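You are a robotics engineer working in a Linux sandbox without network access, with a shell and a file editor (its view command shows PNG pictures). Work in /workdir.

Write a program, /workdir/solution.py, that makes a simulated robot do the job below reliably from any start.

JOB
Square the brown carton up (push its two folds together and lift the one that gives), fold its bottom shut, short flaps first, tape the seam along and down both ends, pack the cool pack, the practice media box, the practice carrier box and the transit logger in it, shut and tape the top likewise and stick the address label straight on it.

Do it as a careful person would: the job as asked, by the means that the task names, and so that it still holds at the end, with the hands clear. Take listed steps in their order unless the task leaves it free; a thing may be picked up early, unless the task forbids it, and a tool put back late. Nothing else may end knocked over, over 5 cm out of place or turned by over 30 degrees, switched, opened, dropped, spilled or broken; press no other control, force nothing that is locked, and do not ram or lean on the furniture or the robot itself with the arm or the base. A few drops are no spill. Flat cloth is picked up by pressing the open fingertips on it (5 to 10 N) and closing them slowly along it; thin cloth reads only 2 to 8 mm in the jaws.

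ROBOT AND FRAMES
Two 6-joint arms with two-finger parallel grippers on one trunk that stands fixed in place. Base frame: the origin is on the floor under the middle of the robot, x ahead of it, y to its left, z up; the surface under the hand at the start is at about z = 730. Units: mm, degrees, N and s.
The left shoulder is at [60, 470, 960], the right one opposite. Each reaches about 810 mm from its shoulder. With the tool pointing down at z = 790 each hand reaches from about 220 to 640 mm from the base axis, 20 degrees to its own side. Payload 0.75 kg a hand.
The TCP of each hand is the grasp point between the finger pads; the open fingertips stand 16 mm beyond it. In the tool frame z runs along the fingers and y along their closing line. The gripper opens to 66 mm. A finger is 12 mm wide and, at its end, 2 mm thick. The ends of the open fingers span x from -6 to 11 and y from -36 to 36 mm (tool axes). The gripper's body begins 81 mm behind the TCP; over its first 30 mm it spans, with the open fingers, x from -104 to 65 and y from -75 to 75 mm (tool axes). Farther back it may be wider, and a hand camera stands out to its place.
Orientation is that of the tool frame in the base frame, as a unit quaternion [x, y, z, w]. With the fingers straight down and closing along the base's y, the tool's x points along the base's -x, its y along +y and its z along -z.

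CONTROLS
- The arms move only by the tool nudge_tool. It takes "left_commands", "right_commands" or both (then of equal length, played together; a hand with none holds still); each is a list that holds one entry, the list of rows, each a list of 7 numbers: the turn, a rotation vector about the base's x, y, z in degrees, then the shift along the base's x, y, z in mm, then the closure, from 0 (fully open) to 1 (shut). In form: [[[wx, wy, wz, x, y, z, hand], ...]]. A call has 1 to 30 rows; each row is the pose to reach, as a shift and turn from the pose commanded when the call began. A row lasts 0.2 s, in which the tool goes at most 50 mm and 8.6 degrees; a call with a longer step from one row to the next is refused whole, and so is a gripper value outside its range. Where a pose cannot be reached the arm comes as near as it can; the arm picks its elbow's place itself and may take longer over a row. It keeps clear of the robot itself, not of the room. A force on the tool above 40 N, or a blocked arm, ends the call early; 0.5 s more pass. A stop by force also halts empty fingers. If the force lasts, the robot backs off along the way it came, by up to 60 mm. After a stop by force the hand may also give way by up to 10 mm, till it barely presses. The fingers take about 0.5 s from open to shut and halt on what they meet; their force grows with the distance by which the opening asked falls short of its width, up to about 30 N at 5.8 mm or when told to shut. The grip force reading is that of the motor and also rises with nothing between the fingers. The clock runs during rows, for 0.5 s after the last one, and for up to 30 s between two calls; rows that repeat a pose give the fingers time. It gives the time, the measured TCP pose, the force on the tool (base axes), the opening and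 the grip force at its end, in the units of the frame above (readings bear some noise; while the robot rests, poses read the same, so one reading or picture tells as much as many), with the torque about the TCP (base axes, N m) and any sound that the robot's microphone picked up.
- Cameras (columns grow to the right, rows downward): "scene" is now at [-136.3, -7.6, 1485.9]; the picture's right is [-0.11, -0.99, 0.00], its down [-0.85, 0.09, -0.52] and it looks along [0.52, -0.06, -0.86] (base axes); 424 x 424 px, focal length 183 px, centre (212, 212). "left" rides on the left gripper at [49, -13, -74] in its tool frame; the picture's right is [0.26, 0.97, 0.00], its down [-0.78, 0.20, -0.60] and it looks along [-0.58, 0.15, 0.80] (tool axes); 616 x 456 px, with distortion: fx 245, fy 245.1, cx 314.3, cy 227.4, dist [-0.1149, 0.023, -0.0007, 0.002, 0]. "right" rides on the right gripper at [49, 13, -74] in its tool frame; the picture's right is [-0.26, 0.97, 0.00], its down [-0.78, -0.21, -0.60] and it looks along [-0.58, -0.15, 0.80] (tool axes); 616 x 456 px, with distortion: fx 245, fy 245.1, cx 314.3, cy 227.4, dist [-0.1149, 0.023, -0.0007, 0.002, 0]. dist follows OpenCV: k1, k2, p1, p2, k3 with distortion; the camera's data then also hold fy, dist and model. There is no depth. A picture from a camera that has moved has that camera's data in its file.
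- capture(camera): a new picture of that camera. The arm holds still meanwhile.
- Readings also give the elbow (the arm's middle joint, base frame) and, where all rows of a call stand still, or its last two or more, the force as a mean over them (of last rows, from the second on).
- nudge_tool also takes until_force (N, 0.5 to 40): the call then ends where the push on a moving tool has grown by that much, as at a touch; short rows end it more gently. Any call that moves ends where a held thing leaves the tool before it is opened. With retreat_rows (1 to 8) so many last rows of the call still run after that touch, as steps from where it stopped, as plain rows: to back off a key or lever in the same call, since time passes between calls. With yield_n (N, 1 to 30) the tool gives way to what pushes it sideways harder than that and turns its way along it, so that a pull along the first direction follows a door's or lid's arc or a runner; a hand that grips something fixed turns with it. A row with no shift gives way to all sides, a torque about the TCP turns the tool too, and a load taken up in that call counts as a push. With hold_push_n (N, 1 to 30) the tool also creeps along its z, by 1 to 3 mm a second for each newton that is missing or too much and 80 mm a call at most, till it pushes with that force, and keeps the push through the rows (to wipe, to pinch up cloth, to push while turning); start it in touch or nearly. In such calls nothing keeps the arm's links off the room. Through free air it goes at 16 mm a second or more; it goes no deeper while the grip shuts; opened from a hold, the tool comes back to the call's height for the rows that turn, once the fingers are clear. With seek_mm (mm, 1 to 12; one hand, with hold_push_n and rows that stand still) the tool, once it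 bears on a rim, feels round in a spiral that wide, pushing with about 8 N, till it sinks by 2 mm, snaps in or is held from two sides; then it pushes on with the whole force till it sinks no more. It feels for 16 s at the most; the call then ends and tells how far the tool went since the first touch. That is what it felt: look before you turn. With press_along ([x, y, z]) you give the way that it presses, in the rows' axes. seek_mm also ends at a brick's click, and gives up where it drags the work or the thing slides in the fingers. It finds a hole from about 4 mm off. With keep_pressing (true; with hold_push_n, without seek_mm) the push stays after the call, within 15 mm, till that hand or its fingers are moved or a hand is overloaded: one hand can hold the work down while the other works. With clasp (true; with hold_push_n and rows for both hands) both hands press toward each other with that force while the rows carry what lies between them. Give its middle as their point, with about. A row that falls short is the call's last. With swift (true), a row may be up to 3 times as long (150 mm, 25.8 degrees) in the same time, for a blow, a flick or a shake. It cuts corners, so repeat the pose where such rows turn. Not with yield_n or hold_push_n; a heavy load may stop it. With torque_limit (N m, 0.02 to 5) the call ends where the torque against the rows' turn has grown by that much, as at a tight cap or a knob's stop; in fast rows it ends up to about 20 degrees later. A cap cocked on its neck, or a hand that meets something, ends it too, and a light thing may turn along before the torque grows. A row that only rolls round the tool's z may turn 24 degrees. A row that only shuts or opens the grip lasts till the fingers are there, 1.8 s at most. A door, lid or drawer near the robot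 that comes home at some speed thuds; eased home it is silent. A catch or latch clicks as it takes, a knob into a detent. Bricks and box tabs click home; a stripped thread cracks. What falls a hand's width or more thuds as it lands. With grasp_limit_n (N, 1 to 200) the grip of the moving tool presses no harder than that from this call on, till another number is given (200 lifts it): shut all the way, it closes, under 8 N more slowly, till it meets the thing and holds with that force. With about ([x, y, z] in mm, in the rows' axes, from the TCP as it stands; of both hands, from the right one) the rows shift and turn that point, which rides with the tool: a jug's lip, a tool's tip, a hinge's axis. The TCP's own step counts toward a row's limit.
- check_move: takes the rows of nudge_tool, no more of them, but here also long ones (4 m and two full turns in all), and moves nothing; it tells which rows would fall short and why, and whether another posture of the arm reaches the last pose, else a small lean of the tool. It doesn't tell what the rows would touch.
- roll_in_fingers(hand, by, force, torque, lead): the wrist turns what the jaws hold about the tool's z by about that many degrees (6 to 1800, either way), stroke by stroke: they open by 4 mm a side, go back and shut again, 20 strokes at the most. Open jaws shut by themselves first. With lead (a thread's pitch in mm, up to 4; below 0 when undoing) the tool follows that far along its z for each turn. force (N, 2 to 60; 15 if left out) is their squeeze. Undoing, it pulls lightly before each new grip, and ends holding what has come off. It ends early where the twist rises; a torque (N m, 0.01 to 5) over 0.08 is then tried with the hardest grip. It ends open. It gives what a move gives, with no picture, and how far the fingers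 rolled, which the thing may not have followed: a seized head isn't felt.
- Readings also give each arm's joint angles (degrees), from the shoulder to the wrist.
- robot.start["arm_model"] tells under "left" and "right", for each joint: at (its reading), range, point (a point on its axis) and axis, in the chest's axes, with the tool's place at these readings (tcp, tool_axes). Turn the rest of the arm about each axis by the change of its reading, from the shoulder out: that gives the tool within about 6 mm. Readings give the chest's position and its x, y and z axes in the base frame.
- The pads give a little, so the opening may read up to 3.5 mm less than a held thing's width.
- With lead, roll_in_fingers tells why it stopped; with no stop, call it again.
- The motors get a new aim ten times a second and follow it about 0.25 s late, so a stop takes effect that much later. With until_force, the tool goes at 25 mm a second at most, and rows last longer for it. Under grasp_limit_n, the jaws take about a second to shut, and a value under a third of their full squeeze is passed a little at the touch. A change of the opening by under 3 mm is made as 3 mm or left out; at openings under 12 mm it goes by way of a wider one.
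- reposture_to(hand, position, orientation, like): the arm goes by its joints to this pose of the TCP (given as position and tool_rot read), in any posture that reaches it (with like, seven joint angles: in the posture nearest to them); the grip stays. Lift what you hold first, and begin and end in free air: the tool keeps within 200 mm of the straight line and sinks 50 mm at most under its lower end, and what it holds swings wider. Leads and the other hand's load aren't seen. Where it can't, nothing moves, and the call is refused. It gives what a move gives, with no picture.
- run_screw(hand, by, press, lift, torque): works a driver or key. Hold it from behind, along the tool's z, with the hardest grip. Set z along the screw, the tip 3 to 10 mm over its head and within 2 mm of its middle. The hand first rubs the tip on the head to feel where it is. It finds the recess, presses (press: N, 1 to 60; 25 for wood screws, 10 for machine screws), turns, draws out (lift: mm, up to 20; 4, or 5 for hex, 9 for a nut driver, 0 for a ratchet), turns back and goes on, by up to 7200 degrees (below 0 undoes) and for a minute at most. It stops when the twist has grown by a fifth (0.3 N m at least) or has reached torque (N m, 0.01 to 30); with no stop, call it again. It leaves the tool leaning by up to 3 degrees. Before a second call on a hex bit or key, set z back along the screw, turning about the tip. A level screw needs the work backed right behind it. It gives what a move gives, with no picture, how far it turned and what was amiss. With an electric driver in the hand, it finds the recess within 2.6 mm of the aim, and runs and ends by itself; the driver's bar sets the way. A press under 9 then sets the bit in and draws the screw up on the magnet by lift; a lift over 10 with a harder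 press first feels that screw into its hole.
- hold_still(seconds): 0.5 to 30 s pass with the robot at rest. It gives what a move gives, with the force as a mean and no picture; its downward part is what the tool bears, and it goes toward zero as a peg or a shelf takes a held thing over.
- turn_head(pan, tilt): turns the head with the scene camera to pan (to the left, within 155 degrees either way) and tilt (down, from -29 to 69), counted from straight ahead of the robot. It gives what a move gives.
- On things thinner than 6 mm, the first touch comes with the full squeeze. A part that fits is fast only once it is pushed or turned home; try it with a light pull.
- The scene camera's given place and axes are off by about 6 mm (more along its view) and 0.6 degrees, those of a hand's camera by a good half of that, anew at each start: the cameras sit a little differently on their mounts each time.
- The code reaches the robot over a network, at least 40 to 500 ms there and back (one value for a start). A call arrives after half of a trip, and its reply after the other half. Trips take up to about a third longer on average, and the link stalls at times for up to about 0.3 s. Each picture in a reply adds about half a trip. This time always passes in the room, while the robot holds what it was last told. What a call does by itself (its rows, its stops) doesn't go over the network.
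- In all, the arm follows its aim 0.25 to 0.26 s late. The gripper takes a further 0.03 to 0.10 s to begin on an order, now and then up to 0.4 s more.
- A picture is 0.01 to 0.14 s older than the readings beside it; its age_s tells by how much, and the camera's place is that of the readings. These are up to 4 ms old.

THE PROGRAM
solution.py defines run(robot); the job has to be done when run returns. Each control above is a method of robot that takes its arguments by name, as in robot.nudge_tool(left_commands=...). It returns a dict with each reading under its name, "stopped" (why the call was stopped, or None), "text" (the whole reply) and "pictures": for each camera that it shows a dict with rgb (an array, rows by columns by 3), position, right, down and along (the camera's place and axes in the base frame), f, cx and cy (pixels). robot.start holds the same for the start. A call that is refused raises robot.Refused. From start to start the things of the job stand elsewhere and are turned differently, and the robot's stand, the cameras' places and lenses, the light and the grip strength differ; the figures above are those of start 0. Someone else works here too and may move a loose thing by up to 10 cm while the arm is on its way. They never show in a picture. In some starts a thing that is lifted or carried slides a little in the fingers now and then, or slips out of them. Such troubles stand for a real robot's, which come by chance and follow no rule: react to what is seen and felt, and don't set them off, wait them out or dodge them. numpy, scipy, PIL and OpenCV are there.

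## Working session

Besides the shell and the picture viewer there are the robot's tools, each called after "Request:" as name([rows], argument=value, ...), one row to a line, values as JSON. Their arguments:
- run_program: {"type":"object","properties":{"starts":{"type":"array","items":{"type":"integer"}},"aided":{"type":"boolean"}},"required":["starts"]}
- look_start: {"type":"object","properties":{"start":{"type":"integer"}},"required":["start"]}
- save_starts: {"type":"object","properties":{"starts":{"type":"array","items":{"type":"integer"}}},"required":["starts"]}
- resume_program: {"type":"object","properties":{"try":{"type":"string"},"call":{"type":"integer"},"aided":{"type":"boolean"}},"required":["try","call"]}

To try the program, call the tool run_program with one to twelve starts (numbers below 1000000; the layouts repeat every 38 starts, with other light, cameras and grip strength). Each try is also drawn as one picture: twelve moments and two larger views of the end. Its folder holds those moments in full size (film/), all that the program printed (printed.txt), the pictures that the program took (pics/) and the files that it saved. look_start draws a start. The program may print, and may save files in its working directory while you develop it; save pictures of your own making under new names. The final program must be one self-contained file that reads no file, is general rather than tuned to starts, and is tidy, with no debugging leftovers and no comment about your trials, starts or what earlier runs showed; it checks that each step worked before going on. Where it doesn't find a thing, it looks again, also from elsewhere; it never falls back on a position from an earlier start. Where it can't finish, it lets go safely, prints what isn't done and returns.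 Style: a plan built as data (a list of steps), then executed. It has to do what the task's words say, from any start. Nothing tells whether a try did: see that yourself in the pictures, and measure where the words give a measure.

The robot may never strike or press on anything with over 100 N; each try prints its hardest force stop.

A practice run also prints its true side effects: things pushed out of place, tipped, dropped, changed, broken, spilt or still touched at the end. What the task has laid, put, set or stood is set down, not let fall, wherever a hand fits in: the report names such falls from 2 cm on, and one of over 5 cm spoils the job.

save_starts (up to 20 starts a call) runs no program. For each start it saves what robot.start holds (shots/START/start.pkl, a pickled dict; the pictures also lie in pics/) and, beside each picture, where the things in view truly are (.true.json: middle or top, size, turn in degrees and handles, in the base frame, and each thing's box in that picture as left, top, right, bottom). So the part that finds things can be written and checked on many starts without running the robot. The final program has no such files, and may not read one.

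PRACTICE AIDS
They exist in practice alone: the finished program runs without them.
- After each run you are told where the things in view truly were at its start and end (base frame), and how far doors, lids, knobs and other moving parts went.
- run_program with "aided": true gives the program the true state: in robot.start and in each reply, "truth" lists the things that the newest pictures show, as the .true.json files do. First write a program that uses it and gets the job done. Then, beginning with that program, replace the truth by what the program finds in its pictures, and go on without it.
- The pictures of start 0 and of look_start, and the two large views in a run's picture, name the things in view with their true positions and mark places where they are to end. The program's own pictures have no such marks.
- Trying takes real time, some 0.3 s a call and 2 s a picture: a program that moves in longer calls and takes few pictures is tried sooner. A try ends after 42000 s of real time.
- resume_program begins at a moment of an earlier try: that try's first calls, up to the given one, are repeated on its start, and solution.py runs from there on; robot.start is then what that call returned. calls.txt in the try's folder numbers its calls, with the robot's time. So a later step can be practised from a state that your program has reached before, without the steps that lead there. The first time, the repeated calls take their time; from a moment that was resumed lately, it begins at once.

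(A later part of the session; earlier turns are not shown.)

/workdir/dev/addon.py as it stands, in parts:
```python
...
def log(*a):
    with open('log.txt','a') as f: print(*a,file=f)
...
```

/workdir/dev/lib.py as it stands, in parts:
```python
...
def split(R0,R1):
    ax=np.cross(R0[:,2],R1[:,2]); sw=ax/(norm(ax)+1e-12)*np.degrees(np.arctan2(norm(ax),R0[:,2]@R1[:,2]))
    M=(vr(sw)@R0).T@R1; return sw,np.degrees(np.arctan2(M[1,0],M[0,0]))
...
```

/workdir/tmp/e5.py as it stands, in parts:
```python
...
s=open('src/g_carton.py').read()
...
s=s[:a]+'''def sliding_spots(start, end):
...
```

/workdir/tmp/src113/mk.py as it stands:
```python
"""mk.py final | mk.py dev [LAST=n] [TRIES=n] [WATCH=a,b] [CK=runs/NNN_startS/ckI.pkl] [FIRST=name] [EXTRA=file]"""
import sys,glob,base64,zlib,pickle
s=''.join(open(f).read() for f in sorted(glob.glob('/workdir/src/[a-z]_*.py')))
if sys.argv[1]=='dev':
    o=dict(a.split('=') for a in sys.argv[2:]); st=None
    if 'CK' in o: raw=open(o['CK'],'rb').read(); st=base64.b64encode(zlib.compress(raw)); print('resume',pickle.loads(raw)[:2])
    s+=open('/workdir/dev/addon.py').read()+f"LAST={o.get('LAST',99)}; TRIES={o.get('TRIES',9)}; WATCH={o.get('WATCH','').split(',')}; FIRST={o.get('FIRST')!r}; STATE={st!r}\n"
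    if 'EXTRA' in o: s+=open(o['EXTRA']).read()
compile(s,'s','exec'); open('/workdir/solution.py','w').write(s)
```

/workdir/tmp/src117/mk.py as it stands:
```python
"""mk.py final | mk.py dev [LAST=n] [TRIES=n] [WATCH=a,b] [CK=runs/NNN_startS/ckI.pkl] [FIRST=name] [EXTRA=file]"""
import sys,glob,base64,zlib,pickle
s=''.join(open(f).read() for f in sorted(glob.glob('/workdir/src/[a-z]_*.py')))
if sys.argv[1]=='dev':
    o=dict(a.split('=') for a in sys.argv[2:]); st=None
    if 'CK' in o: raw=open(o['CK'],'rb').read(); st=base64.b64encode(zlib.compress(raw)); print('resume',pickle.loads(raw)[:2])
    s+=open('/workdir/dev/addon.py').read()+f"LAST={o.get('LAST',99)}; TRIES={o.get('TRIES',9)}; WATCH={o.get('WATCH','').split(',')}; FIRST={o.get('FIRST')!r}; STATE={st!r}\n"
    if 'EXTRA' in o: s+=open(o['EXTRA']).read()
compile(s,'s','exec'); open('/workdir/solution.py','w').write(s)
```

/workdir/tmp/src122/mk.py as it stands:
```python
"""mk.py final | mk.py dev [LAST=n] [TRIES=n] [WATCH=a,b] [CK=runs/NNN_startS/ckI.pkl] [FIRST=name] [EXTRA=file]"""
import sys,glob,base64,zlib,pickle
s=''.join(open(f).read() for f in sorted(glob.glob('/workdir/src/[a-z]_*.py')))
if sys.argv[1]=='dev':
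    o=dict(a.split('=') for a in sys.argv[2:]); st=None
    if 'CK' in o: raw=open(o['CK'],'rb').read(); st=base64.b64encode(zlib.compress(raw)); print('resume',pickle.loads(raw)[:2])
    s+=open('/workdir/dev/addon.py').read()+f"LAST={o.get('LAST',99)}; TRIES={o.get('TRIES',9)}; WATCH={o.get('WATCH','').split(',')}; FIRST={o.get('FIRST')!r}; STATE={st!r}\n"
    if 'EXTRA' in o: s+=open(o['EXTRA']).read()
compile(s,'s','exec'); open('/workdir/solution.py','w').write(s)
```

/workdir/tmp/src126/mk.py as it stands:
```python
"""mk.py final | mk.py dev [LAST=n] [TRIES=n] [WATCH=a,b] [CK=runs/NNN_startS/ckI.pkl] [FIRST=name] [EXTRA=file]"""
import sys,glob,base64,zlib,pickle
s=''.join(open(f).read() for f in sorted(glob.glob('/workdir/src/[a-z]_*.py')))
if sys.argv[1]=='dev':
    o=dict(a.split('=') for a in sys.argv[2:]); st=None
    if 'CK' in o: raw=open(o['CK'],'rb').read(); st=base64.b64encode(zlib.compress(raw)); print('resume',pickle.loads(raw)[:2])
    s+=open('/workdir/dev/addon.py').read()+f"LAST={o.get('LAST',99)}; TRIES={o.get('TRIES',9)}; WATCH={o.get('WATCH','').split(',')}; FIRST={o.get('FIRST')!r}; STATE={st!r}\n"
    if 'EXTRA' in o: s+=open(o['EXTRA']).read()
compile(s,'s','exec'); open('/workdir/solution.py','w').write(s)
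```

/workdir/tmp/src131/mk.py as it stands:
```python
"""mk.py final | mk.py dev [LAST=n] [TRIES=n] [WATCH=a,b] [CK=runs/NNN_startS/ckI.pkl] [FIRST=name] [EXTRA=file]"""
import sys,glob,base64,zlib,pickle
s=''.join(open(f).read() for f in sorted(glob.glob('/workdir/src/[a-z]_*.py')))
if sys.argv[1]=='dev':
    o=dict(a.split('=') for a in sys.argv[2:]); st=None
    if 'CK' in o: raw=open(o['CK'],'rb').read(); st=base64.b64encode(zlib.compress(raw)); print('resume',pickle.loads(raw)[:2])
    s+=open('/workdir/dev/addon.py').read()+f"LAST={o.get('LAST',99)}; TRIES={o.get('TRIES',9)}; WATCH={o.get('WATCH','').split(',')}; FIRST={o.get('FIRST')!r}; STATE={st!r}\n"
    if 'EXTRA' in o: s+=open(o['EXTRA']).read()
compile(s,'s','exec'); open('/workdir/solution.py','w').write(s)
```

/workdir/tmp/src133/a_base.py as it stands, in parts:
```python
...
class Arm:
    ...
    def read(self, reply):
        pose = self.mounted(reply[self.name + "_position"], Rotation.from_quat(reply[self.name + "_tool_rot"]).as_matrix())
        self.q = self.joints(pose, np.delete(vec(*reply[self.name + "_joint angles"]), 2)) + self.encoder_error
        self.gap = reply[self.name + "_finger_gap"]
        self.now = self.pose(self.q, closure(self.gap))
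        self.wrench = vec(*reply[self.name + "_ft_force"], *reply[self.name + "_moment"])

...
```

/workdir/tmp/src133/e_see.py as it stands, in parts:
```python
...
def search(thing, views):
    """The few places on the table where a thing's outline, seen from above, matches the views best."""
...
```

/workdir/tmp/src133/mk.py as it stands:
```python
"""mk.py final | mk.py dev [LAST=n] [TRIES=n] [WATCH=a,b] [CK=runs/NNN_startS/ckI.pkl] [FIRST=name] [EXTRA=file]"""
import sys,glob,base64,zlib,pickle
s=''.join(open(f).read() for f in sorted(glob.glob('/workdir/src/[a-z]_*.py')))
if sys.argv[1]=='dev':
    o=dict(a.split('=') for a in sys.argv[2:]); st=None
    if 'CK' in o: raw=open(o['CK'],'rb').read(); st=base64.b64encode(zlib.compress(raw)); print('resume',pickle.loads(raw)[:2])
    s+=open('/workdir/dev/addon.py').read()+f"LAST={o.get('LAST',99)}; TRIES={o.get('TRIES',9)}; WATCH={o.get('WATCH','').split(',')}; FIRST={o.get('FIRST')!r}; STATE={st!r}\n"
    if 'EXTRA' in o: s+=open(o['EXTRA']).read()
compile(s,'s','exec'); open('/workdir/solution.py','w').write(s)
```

```bash
cd /workdir && for r in 133_start358 132_start344; do echo $r; awk '/^== (7|18) /{f=1;print} /^== (8|19) /{f=0} f' runs/$r/log.txt | awk '/take_gun:19(60|66)/{print "  grip",$1,$(NF-4),$(NF-3),$(NF-2),$(NF-1),$NF; g=2} /^  gun/&&g>0{print; g--} /up_the_end:18(45|51)/{s=$0; sub(/.*\]g/,"g",s); printf "%s|",s; if(/rip/)print ""} /^!!|^==/{print}' | uniq | cut -c1-330; done
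```

```text
133_start358
== 7 tape the bottom call 209 clock 279 13:57:21
  grip 250 6]e[1 -1 5]g38F[-14 -1 36]
  grip 255 3]e[-2 -2 2]g38F[-4 -1 34]
  gun [-0.5  0.5] [0 2 2] T[5 2 10 0 0]
  gun [1.6 1.8] [1 6 -5] T[6 1 8 4 0]
g20  roller[-1 -122 -50] |g20  roller[-5 -118 -50] |g21  roller[-5 -111 -49] |g22  roller[-6 -104 -47] |g20  roller[-5 -123 -52] |g20  roller[-8 -115 -50] |g21  roller[-9 -111 -47] |g22  roller[-9 -103 -45] |g20  roller[2 -122 -51] |g21  roller[-1 -114 -50] |g21  roller[-1 -109 -49] |g22  roller[0 -104 -45] |!! no tape comes off
  grip 346 7]e[1 -1 6]g38F[-12 -1 32]
  grip 352 3 -7 -3 6 1]
  grip 357 3 -7 -3 6 1]
  gun [-1.  1.] [0 3 3] T[5 2 10 0 0]
  gun [3.2 2. ] [1 6 -11] T[6 1 8 6 -1]
g20  roller[-2 -120 -50] |g20  roller[-4 -113 -50] |g21  roller[-5 -112 -47] |g22 rip roller[-7 -105 -44] |
== 18 tape the top call 653 clock 934 14:10:14
  grip 693 6]e[-1 1 5]g38F[-8 -1 30]
  grip 700 3]e[2 -1 2]g38F[-6 0 25]
  gun [0.  0.5] [0 2 0] T[-1 2 10 0 0]
  gun [-2.  3.] [1 10 6] T[-1 0 7 0 1]
g20 rip roller[2 -124 -47] |
132_start344
== 7 tape the bottom call 214 clock 323 13:17:11
  grip 255 r[412 -449 7]e[0 1 0]g22
  grip 262 r[411 -449 3]e[2 1 0]g25
  grip 268 r[402 -450 3]e[0 1 0]g20
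  gun [-0.5  2. ] [1 6 2] T[8 -1 10 0 1]
  gun [4.4 1.6] [1 5 -14] T[9 4 10 7 -1]
g20  roller[-1 -119 -53] |g20  roller[-4 -116 -51] |g21  roller[-4 -110 -49] |g22  roller[-6 -104 -45] |g20  roller[-6 -119 -52] |g21  roller[-7 -115 -51] |g21  roller[-8 -108 -49] |g22  roller[-10 -102 -45] |g20  roller[3 -121 -52] |g21  roller[0 -113 -51] |g21  roller[0 -108 -49] |g22  roller[-2 -101 -44] |!! no tape comes off
  grip 358 r[430 -451 7]e[1 0 1]g22
  grip 365 r[421 -453 3]e[0 -2 0]g20
  gun [-0.5  2. ] [1 6 2] T[5 -1 10 0 2]
  gun [2.9 1.3] [1 4 -9] T[6 4 10 6 0]
g20  roller[-5 -119 -52] |g21  roller[-6 -114 -50] |g21  roller[-8 -109 -46] |g22 rip roller[-8 -104 -43] |
== 18 tape the top call 738 clock 1148 13:33:48
  grip 780 r[423 -456 7]e[2 0 0]g22
  grip 785 r[414 -455 3]e[0 1 0]g20
  gun [-0.2  1. ] [0 3 1] T[3 -2 10 0 0]
  gun [2.7 1.6] [1 5 -9] T[5 4 10 5 -1]
g20 rip roller[-2 -119 -52] |
!! the tape has gaps
  grip 933 r[419 -452 7]e[0 1 0]g22
  grip 939 r[413 -452 3]e[1 1 0]g20
  gun [-0.2  0. ] [0 0 1] T[5 -1 10 0 -1]
  gun [-16.8   4.5] [-9 14 53] T[1 4 10 -14 1]
g20 rip roller[-2 -120 -52] |
```

```bash
cd /workdir && cat > tmp/fw.py <<'E'
import glob,re,numpy as np
rows=[]
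for f in sorted(glob.glob('/workdir/runs/1[23]*/log.txt')):
    L=open(f).read().splitlines(); box=None; gun=None; i=0
    while i<len(L):
        l=L[i]
        if l.startswith('  box') and 'T[' in l: box=l
        if l.startswith('  gun') and 'T[' in l: gun=l
        if ' t tape_seam' in l and 'roller' in l:
            j=i+1; steps=[]
            while j<len(L) and (L[j].startswith('  ') or 'up_the_end' in L[j]):
                if L[j].startswith('  gun') and 'T[' in L[j]: gun=L[j]
                if ' m up_the_end' in L[j]: steps.append(L[j])
                j+=1
            if box and gun and len(steps)>2:
                k=next((n for n,s in enumerate(steps[2:6]) if 'rip' in s),4)
                m=re.match(r'  box \[(.*?)\] s(-?\d+).*T\[(.*?)\] p(-?\d+) r\S+ s(-?\d+)',box); e=list(map(float,m.group(1).split())); t=list(map(float,m.group(3).split()))
                g=list(map(float,re.search(r'T\[(.*?)\]',gun).group(1).split())); s=list(map(float,re.search(r'gun \[(.*?)\]',gun).group(1).split()))
                r=list(map(float,re.search(r'roller\[(.*?)\]',steps[2]).group(1).split()))
                sg=np.sign(float(m.group(4)))
                rows.append((f.split('/')[-2],k,e[3]>80,e[2],t[2],float(m.group(5))*sg,e[1]-t[1],*g,*s,r[1]))
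        i+=1
A=np.array([r[1:] for r in rows],float); names='k bottom eyaw tyaw shear yerr gx gy gz gpitch gtwist spitch stwist ry'.split()
print(len(A),[np.bincount(A[A[:,1]==b,0].astype(int),minlength=5) for b in (1,0)])
np.set_printoptions(precision=1,suppress=True,linewidth=200); print(names)
for k in range(5): print(k,(A[:,0]==k).sum(),A[A[:,0]==k].mean(0))
print('sd',A.std(0))
for r in rows:
    if r[1]>=2: print(r[0],np.array(r[1:],float))
E
python3 tmp/fw.py
```

```text
93 [array([ 9,  1, 16, 19,  3]), array([43,  1,  1,  0,  0])]
['k', 'bottom', 'eyaw', 'tyaw', 'shear', 'yerr', 'gx', 'gy', 'gz', 'gpitch', 'gtwist', 'spitch', 'stwist', 'ry']
0 52 [   0.     0.2   21.6   21.9    1.    -1.7    1.7    0.5   11.6    3.6   -0.1    1.9    1.2 -121. ]
1 2 [   1.     0.5   22.    22.     0.5   -1.5   -2.    -1.5   10.5    3.5    0.     2.9    0.7 -120. ]
2 17 [   2.     0.9   22.4   21.9   -1.3   -1.2    1.7    0.5   10.9    5.7   -0.2    3.7    1.4 -121.3]
3 19 [   3.     1.    22.6   22.9   -1.2   -1.2    2.9    0.9   10.2    3.3   -0.2    1.8    1.3 -122.2]
4 3 [   4.     1.    22.    22.    -0.7   -0.7    6.3    1.3   10.3    4.3   -0.3    1.9    1.6 -119.7]
sd [1.4 0.5 1.3 1.3 1.7 1.8 3.1 1.5 1.9 4.4 0.7 4.4 0.7 2.2]
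121_start229 [   3.     1.    22.    23.    -2.    -3.     0.     0.    12.     7.    -1.     4.7    0.9 -119. ]
121_start229 [   2.     0.    23.    22.     2.     0.     6.     1.    10.     3.     0.     0.6    2.7 -118. ]
121_start231 [   2.     1.    23.    22.    -3.     1.     2.     1.    13.     5.     0.     2.5    1.4 -120. ]
121_start233 [   2.     1.    22.    22.    -2.    -3.     0.    -1.    11.     6.     1.     4.3    3.1 -121. ]
121_start234 [   3.     1.    22.    21.    -0.     0.     1.     2.    10.     7.     1.     4.4    2.6 -125. ]
121_start235 [   3.     1.    22.    22.    -2.    -2.     3.     0.    12.     6.    -1.     4.     0.9 -124. ]
121_start238 [   2.     1.    22.    22.    -2.     1.     0.     3.     7.     3.    -1.     1.2    1.6 -125. ]
121_start240 [   2.     1.    20.    21.    -1.    -1.     1.     0.    12.     1.    -1.    -1.8    1.1 -123. ]
121_start242 [   2.     1.    22.    23.    -1.     1.     4.     1.    10.    13.     0.    11.4    1.6 -118. ]
121_start244 [   3.     1.    24.    25.    -0.    -3.     1.     1.    11.     6.     0.     4.2    1.5 -121. ]
121_start247 [   3.     1.    24.    24.    -2.    -4.     2.     0.    13.    -2.     0.    -5.     2.1 -121. ]
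125_start20 [   4.     1.    23.    22.    -2.    -3.     4.    -1.    13.     2.     0.    -0.7    1.5 -118. ]
125_start266 [   2.     1.    21.    21.    -1.     0.     1.     1.    10.     6.    -1.     3.5    1.5 -126. ]
125_start271 [   3.     1.    22.    24.    -0.    -4.     3.    -3.    11.     4.     0.     3.1    1.  -121. ]
125_start276 [   2.     1.    24.    22.    -2.    -1.     3.     1.    11.     6.    -1.     3.8    1.  -123. ]
125_start58 [   2.     1.    23.    22.    -2.    -2.     0.     0.    12.     8.     0.     5.9    1.4 -118. ]
125_start64 [   3.     1.    22.    22.    -0.    -1.     2.     1.     9.     0.    -1.    -0.3    0.4 -122. ]
132_start320 [   3.     1.    24.    25.    -0.    -1.     0.     3.     8.     0.     1.    -1.4    2.3 -125. ]
132_start342 [   2.     1.    21.    20.    -0.     1.     5.     3.    10.     7.    -1.     4.6    0.6 -124. ]
132_start343 [   2.     1.    23.    21.    -1.    -2.     1.    -2.    13.     7.    -1.     4.7    0.7 -122. ]
132_start344 [   4.     1.    20.    20.    -0.     2.     9.     4.    10.     7.    -1.     4.5    1.4 -119. ]
132_start344 [   3.     1.    18.    20.    -0.     2.     6.     4.    10.     6.     0.     3.3    1.6 -119. ]
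132_start345 [   2.     1.    25.    22.    -2.    -2.     1.     1.    10.     6.     1.     4.     2.1 -119. ]
132_start346 [   3.     1.    21.    22.    -2.     1.     7.     3.    10.     4.    -1.     3.1    0.4 -123. ]
132_start347 [   2.     1.    23.    22.    -2.    -2.     2.    -1.    12.     7.     0.     4.     1.6 -122. ]
132_start349 [   3.     1.    23.    22.    -2.    -4.     0.    -1.    10.     1.     0.    -0.9    1.1 -120. ]
132_start350 [   3.     1.    23.    22.    -2.    -2.     2.    -1.    10.     2.     0.     1.8    0.8 -123. ]
132_start350 [   3.     1.    25.    26.    -2.    -1.    -2.    -2.    11.    -1.     0.    -1.4    0.7 -123. ]
133_start351 [   2.     1.    20.    21.    -0.    -1.     3.     0.    10.     6.     0.     5.     1.2 -121. ]
133_start352 [   3.     1.    23.    24.    -0.     0.     9.     3.    10.     2.     0.     1.9    1.2 -123. ]
133_start353 [   3.     1.    24.    24.    -2.    -2.    -2.     2.    10.     0.     0.    -2.1    1.9 -122. ]
133_start354 [   2.     1.    24.    23.    -2.    -4.     2.     0.    12.     6.     0.     4.     0.8 -120. ]
133_start355 [   2.     1.    23.    23.    -2.    -4.     0.     0.    12.     7.    -1.     5.     0.7 -120. ]
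133_start356 [   3.     1.    23.    23.    -2.     1.     4.     3.     9.     5.     0.     4.2    1.1 -123. ]
133_start358 [   4.     1.    23.    24.    -0.    -1.     6.     1.     8.     4.     0.     2.     1.8 -122. ]
133_start358 [   3.     1.    23.    23.    -0.     0.     6.     1.     8.     6.    -1.     3.3    1.8 -120. ]
133_start359 [   3.     1.    23.    23.    -3.    -1.     5.     1.     9.     4.     0.     3.7    0.9 -123. ]
133_start360 [   3.     1.    22.    21.    -1.     1.     9.     1.    10.     5.     0.     3.8    1.2 -124. ]
133_start361 [   2.     1.    22.    23.    -1.    -2.    -2.     0.    11.     0.     1.    -0.6    0.8 -122. ]
```

```bash
cd /workdir && grep -l "up_the_end.* R\[" runs/*/log.txt | wc -l; for f in $(grep -l "up_the_end.* R\[" runs/*/log.txt | tail -22); do echo -n "$(echo $f | cut -d/ -f2) "; grep " m up_the_end.* R\[" $f | head -7 | tail -6 | sed -E 's/.*\]g[0-9]+[^ ]* *(.*)roller.* R(\[[^]]*\])w.* T\[[-0-9]+ [-0-9]+ [-0-9]+ ([0-9]+)\].*/\1\2/' | sed -E 's/^.*(rip) /\1/; s/^[^r[]*\] *//' | tr '\n' ' ' | cut -c1-170; echo; done
```

```text
59
105_start41 [9 -137 -39] rip[3 -128 -51] rip[0 -128 -11] [8 -138 -43] rip[5 -127 -49] rip[5 -126 -9] 

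105_start45 rip[5 -127 -48] [1 -126 -9] [3 -143 -47] [2 -126 -50] rip[-1 -127 -12] [13 -134 -40] 

105_start51 [7 -136 -42] rip[1 -121 -50] rip[-2 -124 -13] [6 -137 -41] rip[0 -120 -50] rip[-1 -123 -10] 

105_start53 [10 -135 -41] rip[6 -127 -50] rip[5 -126 -10] [12 -135 -41] rip[9 -125 -50] rip[9 -125 -10] 

105_start56 rip[5 -129 -49] rip[3 -128 -7] [12 -136 -40] rip[5 -127 -50] rip[2 -126 -12] [8 -136 -42] 

105_start57 [10 -137 -39] rip[4 -126 -49] rip[3 -127 -10] [10 -135 -39] rip[7 -124 -50] rip[5 -125 -10] 

105_start8 [6 -133 -45] rip[2 -121 -48] rip[1 -120 -11] [9 -132 -41] rip[10 -119 -45] rip[7 -118 -6] 

105_start9 [7 -133 -39] rip[6 -128 -50] rip[2 -128 -10] [5 -135 -41] rip[7 -126 -48] rip[8 -124 -9] 

107_start17 [10 -139 -43] [7 -127 -52] rip[3 -130 -12] [11 -138 -42] rip[8 -125 -50] rip[10 -127 -9] 

107_start52 rip[0 -128 -49] rip[-1 -127 -10] [12 -140 -43] rip[10 -126 -50] [12 -123 -9] [14 -144 -49] 

107_start56 rip[3 -126 -50] rip[1 -124 -10] [12 -135 -39] rip[12 -125 -48] [11 -125 -9] [16 -139 -48] 

107_start76 [6 -138 -44] rip[1 -125 -50] rip[-3 -126 -9] [9 -138 -42] rip[4 -124 -47] rip[3 -124 -7] 

107_start8 [7 -133 -43] rip[8 -120 -49] rip[5 -121 -12] [6 -130 -40] rip[6 -120 -49] rip[4 -119 -10] 

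107_start80 [11 -138 -41] rip[6 -129 -51] rip[3 -130 -14] [5 -141 -42] rip[4 -126 -49] rip[3 -126 -8] 

107_start81 [7 -136 -41] rip[2 -122 -51] rip[0 -122 -12] [8 -134 -42] rip[6 -122 -51] rip[4 -122 -12] 

107_start82 [27 -127 -63] [25 -124 -22] [28 -167 -62] [22 -125 -63] [21 -126 -25] [36 -169 -63] 

107_start86 [12 -137 -42] rip[10 -126 -51] rip[7 -126 -12] [11 -137 -43] rip[12 -123 -48] rip[8 -123 -9] 

107_start88 rip[2 -125 -47] rip[-1 -126 -8] [11 -136 -44] rip[7 -123 -46] rip[6 -124 -8] [10 -135 -42] 

107_start92 [5 -139 -46] rip[4 -126 -48] rip[3 -125 -10] [12 -140 -44] rip[6 -126 -50] rip[6 -125 -11] 

110_start119 [8 -124 -50] [7 -125 -51] [6 -124 -55] [6 -125 -42] [5 -124 -28] [2 -123 -14] 

111_start119 [6 -128 -47] [5 -133 -46] [4 -127 -34] [8 -123 -21] rip[5 -124 -8] snap [9 -232 17] 

112_start119 [9 -123 -46] rip[9 -123 -11] snap [14 -219 18] [16 -134 -49] [15 -122 -50] rip[19 -123 -40] 
```

```bash
cd /workdir && cat >> tmp/fw.py <<'E'
E
python3 - <<'E'
import glob,re
out={0:[],1:[]}
for f in sorted(glob.glob('/workdir/runs/1[23]*/log.txt')):
    L=open(f).read().splitlines(); box=None
    for i,l in enumerate(L):
        if l.startswith('  box') and 'T[' in l: box=l
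        if ' t tape_seam' in l and 'roller' in l and box:
            j=i+1; steps=[]
            while j<len(L) and (L[j].startswith('  ') or 'up_the_end' in L[j]):
                if ' m up_the_end' in L[j]: steps.append(L[j])
                j+=1
            b=int(float(re.match(r'  box \[(.*?)\]',box).group(1).split()[3])>80)
            s=''
            for st in steps[1:7]:
                r=re.search(r'roller\[(.*?)\]',st).group(1).split(); s+=r[1][2:]+'/'+r[2][1:]+('*' if 'rip' in st else '')+' '
            out[b].append(s)
for b in (1,0):
    print('bottom' if b else 'top'); S=sorted(out[b],key=len)
    for i in range(0,len(S) if b else 18,3): print(' | '.join('%-44s'%x for x in S[i:i+3]))
E
```

```text
bottom
28/51 22/51* 14/7*                           | 28/53 21/52* 12/8*                           | 22/50 17/50* 06/6*                          
29/49 22/48* 17/7*                           | 24/47 21/48* 16/6*                           | 27/48 20/49* 15/7*                          
27/50 19/51* 10/8*                           | 27/49 20/50* 09/1*                           | 24/51 21/52* 15/11*                         
28/53 23/52 20/49* 13/8*                     | 27/50 18/50 12/50 05/47* 7/8*                | 28/52 18/54 12/52 08/49 02/46               
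27/52 18/54 11/52 07/49* 9/8*                | 29/52 19/53 16/51 10/49 04/45                | 29/51 19/52 15/50 09/48* 9/8*               
30/51 22/50 18/50 11/49 04/47                | 31/52 20/53 14/52 11/48* 01/8*               | 31/51 21/50 14/50 11/46* 03/7*              
31/49 25/49 20/47 17/46* 10/6*               | 32/51 23/51 15/49 11/46* 04/7*               | 33/53 26/52 21/51 17/48* 07/9*              
30/50 23/51 18/49 14/48* 07/6*               | 31/51 24/51 18/49 15/46* 07/7*               | 29/50 22/51 20/50 15/47* 07/6*              
30/52 22/52 17/51 13/49* 05/8*               | 30/51 21/50 18/50 13/47* 07/9*               | 25/51 20/51 17/51 12/47* 05/9*              
26/53 20/54 14/54 10/51* 04/11*              | 25/53 22/53 19/51 14/49* 08/11*              | 27/52 19/52 14/51 07/49 04/45* 8/8*         
28/51 25/52 21/52 17/49 12/45* 09/9*         | 31/52 24/53 21/52 15/50 10/46* 05/9*         | 28/51 21/52 14/51 10/48 03/45* 01/8*        
26/52 21/52 19/51 17/48 10/45* 08/9*         | 30/50 25/50 23/51 18/49 10/45* 08/9*         | 29/52 19/52 14/50 09/46 04/43* 00/7*        
29/50 23/51 16/49 11/45 06/42* 03/7*         | 29/52 20/53 13/51 06/49 02/45* 00/8*         | 28/51 23/52 20/49 17/47 11/44* 08/9*        
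29/52 22/52 15/52 10/49 05/45* 01/9*         | 30/50 23/51 18/52 14/48 10/45* 06/9*         | 30/50 20/50 13/50 12/47 05/44* 00/8*        
29/49 23/48 17/50 14/46 09/43* 06/6*         | 32/50 24/52 20/49 16/46 11/42* 07/7*         | 28/52 21/54 17/53 11/49 08/47* 03/11*       
26/52 22/53 18/52 15/50 09/45* 06/10*        | 28/51 23/53 19/52 16/49 09/46* 07/10*        | 28/52 23/52 19/52 13/49 10/46* 09/11*       
top
28/52 24/51* 16/8*                           | 33/52 21/52* 11/9*                           | 33/53 24/53* 14/8*                          
26/47 20/46* 13/2*                           | 27/49 21/49* 17/7*                           | 30/50 22/51* 16/8*                          
29/51 21/50* 12/7*                           | 30/50 17/49* 11/7*                           | 26/50 17/51* 14/9*                          
27/52 20/52* 14/8*                           | 28/52 18/51* 11/7*                           | 28/52 21/51* 19/8*                          
24/52 18/52* 17/9*                           | 27/52 21/52* 16/7*                           | 26/50 20/50* 16/7*                          
29/52 23/52* 16/9*                           | 28/50 22/50* 18/8*                           | 27/50 21/50* 16/8*                          
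```

```bash
cd /workdir && ls src && wc -l src/*.py && diff -rq src tmp/src133; grep -n "def up_the_end" -A48 src/h_tape.py
```

```text
a_base.py
c_cal.py
d_rig.py
e_see.py
f_job.py
g_carton.py
h_tape.py
i_label.py
mk.py
z_plan.py
   286 src/a_base.py
   138 src/c_cal.py
   169 src/d_rig.py
   367 src/e_see.py
   323 src/f_job.py
   447 src/g_carton.py
   373 src/h_tape.py
   142 src/i_label.py
     9 src/mk.py
   101 src/z_plan.py
  2355 total
108:    def up_the_end(self, attempt):
109-        """The push grows till the tape takes, and further on the way up, since the gun gives in the fingers."""
110-        if attempt:
111-            self.withdraw()
112-        self.measure()
113-        self.overhang = self.seen_overhang()
114-        if self.overhang > 20:
115-            raise Trouble("the tape gun has slid in the fingers")
116-        self.measure()
117-        self.rig.move(self.at(-WALL - 16, -50), speed=12, turn=3)
118-        self.rig.settle(self.arm, within=3, tries=2)
119-        self.rig.move(self.at(2 - WALL, -50, force=(3, 0)), speed=3)
120-        for z, push in ((-50, 7.5), (-47, 9), (-44, 10.5), (-41, 12)):
121-            if self.lay(self.at(2 - WALL, z, force=(push, 0)), speed=3):
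122-                return self.lay(self.at(2 - WALL, -9, force=(min(push + 2, 13), 0)), self.at(2 - WALL, -5, force=(8, 0)), speed=4)
123-        return False
124-
125-    def land(self, y):
126-        self.rig.move(self.at(self.roller()[1], 27), speed=6, turn=3)
127-        self.rig.move(self.at(y, 25), speed=8, turn=3)
128-        self.measure()
129-        self.rig.move(self.at(y, 22), speed=5, turn=3)
130-        self.rig.settle(self.arm, tries=2)
131-        self.rig.move(self.at(y, 12, force=(0.5, -8)), speed=3)
132-
133-    def roll(self, end):
134-        """Roll along the top for as long as tape comes. The pressure is reckoned anew from the height felt on the way."""
135-        start = self.roller()[1]
136-        for y in np.linspace(start, end, int(abs(end - start) / 22) + 2):
137-            self.measure(rolling=True)
138-            _, felt, z = self.roller()
139-            if self.lay(self.at(y, np.clip(z, 2, 20), force=(1.5, -self.pressure)), speed=5, turn=2):
140-                self.laid = self.roller()[1]
141-            if self.roller()[1] < (felt + y) / 2 - 8:
142-                raise Trouble("the roller is caught")
143-            if self.roller()[1] > self.laid + 33:
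144-                self.pressure = min(self.pressure + 1, 11)
145-                return False
146-        return True
147-
148-    def along_the_top(self, attempt, end):
149-        if attempt:
150-            self.land(max(self.laid - 40, LANDING))
151-        return self.roll(end)
152-
153-    def down_the_end(self, attempt):
154-        """The roller is drawn ever harder against the wall till tape comes, and only then goes a step further down."""
155-        if attempt:
156-            self.withdraw()
```

```bash
cd /workdir && cat tmp/fw.py; cat src/z_plan.py
```

```text
import glob,re,numpy as np
rows=[]
for f in sorted(glob.glob('/workdir/runs/1[23]*/log.txt')):
    L=open(f).read().splitlines(); box=None; gun=None; i=0
    while i<len(L):
        l=L[i]
        if l.startswith('  box') and 'T[' in l: box=l
        if l.startswith('  gun') and 'T[' in l: gun=l
        if ' t tape_seam' in l and 'roller' in l:
            j=i+1; steps=[]
            while j<len(L) and (L[j].startswith('  ') or 'up_the_end' in L[j]):
                if L[j].startswith('  gun') and 'T[' in L[j]: gun=L[j]
                if ' m up_the_end' in L[j]: steps.append(L[j])
                j+=1
            if box and gun and len(steps)>2:
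                k=next((n for n,s in enumerate(steps[2:6]) if 'rip' in s),4)
                m=re.match(r'  box \[(.*?)\] s(-?\d+).*T\[(.*?)\] p(-?\d+) r\S+ s(-?\d+)',box); e=list(map(float,m.group(1).split())); t=list(map(float,m.group(3).split()))
                g=list(map(float,re.search(r'T\[(.*?)\]',gun).group(1).split())); s=list(map(float,re.search(r'gun \[(.*?)\]',gun).group(1).split()))
                r=list(map(float,re.search(r'roller\[(.*?)\]',steps[2]).group(1).split()))
                sg=np.sign(float(m.group(4)))
                rows.append((f.split('/')[-2],k,e[3]>80,e[2],t[2],float(m.group(5))*sg,e[1]-t[1],*g,*s,r[1]))
        i+=1
A=np.array([r[1:] for r in rows],float); names='k bottom eyaw tyaw shear yerr gx gy gz gpitch gtwist spitch stwist ry'.split()
print(len(A),[np.bincount(A[A[:,1]==b,0].astype(int),minlength=5) for b in (1,0)])
np.set_printoptions(precision=1,suppress=True,linewidth=200); print(names)
for k in range(5): print(k,(A[:,0]==k).sum(),A[A[:,0]==k].mean(0))
print('sd',A.std(0))
for r in rows:
    if r[1]>=2: print(r[0],np.array(r[1:],float))


# ---------------------------------------------------------------- the plan

def stand_back(job):
    job.park(*job.rig.arms)


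Step = namedtuple("Step", "name action arguments tries", defaults=((), 3))
PLAN = [
    Step("calibrate and find the things", survey),
    Step("open the flat carton", open_up, tries=5),
    Step("square it up", square_up),
    Step("stand it bottom up", stand_up),
    Step("fold the short bottom flaps", fold_short_flaps),
    Step("fold the far bottom flap", fold_far_flap),
    Step("fold the near bottom flap", fold_near_flap),
    Step("tape the bottom", tape_seam, tries=5),
    Step("bring the carton back if it has shifted", slide_box, (TAPING_SPOT, 35)),
    Step("turn the carton over", turn_over),
    Step("spread the top flaps", spread_flaps),
    Step("pack the cool pack", pack, (COOL_PACK, 50, 0, -14), tries=5),
    Step("pack the practice media box", pack, (MEDIA_BOX, -55, 25, 15), tries=5),
    Step("pack the practice carrier box", pack, (CARRIER_BOX, 50, 0, -14), tries=5),
    Step("pack the transit logger", pack, (LOGGER, -52, 25, 12), tries=5),
    Step("fold the short top flaps", fold_short_flaps),
    Step("fold the far top flap", fold_far_flap),
    Step("fold the near top flap", fold_near_flap),
    Step("tape the top", tape_seam, tries=5),
    Step("bring the carton back if it has shifted again", slide_box, (TAPING_SPOT, 35)),
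    Step("stick the address label on", stick_label, tries=4),
    Step("smooth the label down", smooth_label, tries=2),
    Step("take the hands clear", stand_back),
]


def let_go(job):
    """Put down what the hands hold and take them clear of the work."""
    rig = job.rig
    for arm, (thing, place, pose) in list(job.held.items()):
        if not len(arm.carried) or thing is not LABEL and arm.gap < 8:
            x, y, _ = ZERO if thing is LABEL else arm.now.p - pose.p
            job.places[thing] = place._replace(x=place.x + x, y=place.y + y)
            job.fallen = None if thing is LABEL else thing
            job.release(arm)
    grips = {arm: SHUT if arm in job.held else min(arm.goal.grip, closure(arm.gap + 12)) for arm in rig.arms}
    rig.move({arm: arm.now.gripping(grips[arm]) for arm in rig.arms}, speed=8)
    rig.move({arm: arm.goal.shifted(Z * 8 - arm.goal.R[:, 2] * 25) for arm in rig.arms}, speed=8)
    rig.move({arm: arm.goal.shifted(Z * np.clip(1000 - arm.goal.p[2], 0, 90) + Y * 25 * arm.side) for arm in rig.arms}, speed=15)
    for arm, (thing, place, pose) in list(job.held.items()):
        if thing is GUN:
            put_gun_back(job)
        elif thing is not LABEL:
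            job.travel({arm: pose.shifted(Z * 65).gripping(SHUT)}, speed=16, turn=4)
            set_down(job, arm, place, pose)
    job.park(*rig.arms)
    if job.fallen is GUN:
        fetch_fallen_gun(job)
    elif job.fallen:
        find_fallen_item(job)


def take_stock(job):
    """See what has become of the carton."""
    if job.box:
        job.box = job.box.fitted(job.rig.look("scene", *job.rig.arms), shear=4)[0]
        if not job.box.pitch and not job.held:
            inspect(job)


def succeeds(name, action, *arguments):
    try:
        action(*arguments)
    except Exception as trouble:  # whatever has gone wrong, the hands have to let go
        print(f"{name}: {trouble}")
        return False
    return True


def recover(job):
    if any(succeeds("letting go", let_go, job) for _ in range(3)):
        succeeds("looking again", take_stock, job)


def perform(job, step):
    for job.attempt in range(step.tries):
        if succeeds(step.name, step.action, job, *step.arguments):
            return True
        recover(job)
    return False


def run(robot):
    job = Job(robot)
    for index, step in enumerate(PLAN):
        if not perform(job, step):
            succeeds("putting the label back", return_label, job)
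            succeeds("standing back", stand_back, job)
            print("Not done:", "; ".join(step.name for step in PLAN[index:]))
            return
    print("Done.")
```

```bash
cd /workdir && python3 src/mk.py final && cp solution.py tmp/final134.py && wc solution.py && python3 -c "import ast;ast.parse(open('solution.py').read())" && grep -n "open(\|pickle\|truth\|import " solution.py
```

```text
  2346  13741 110795 solution.py
2:import contextlib
3:import itertools
4:from collections import namedtuple
6:import cv2
7:import numpy as np
8:from scipy.optimize import least_squares
9:from scipy.spatial.transform import Rotation
```

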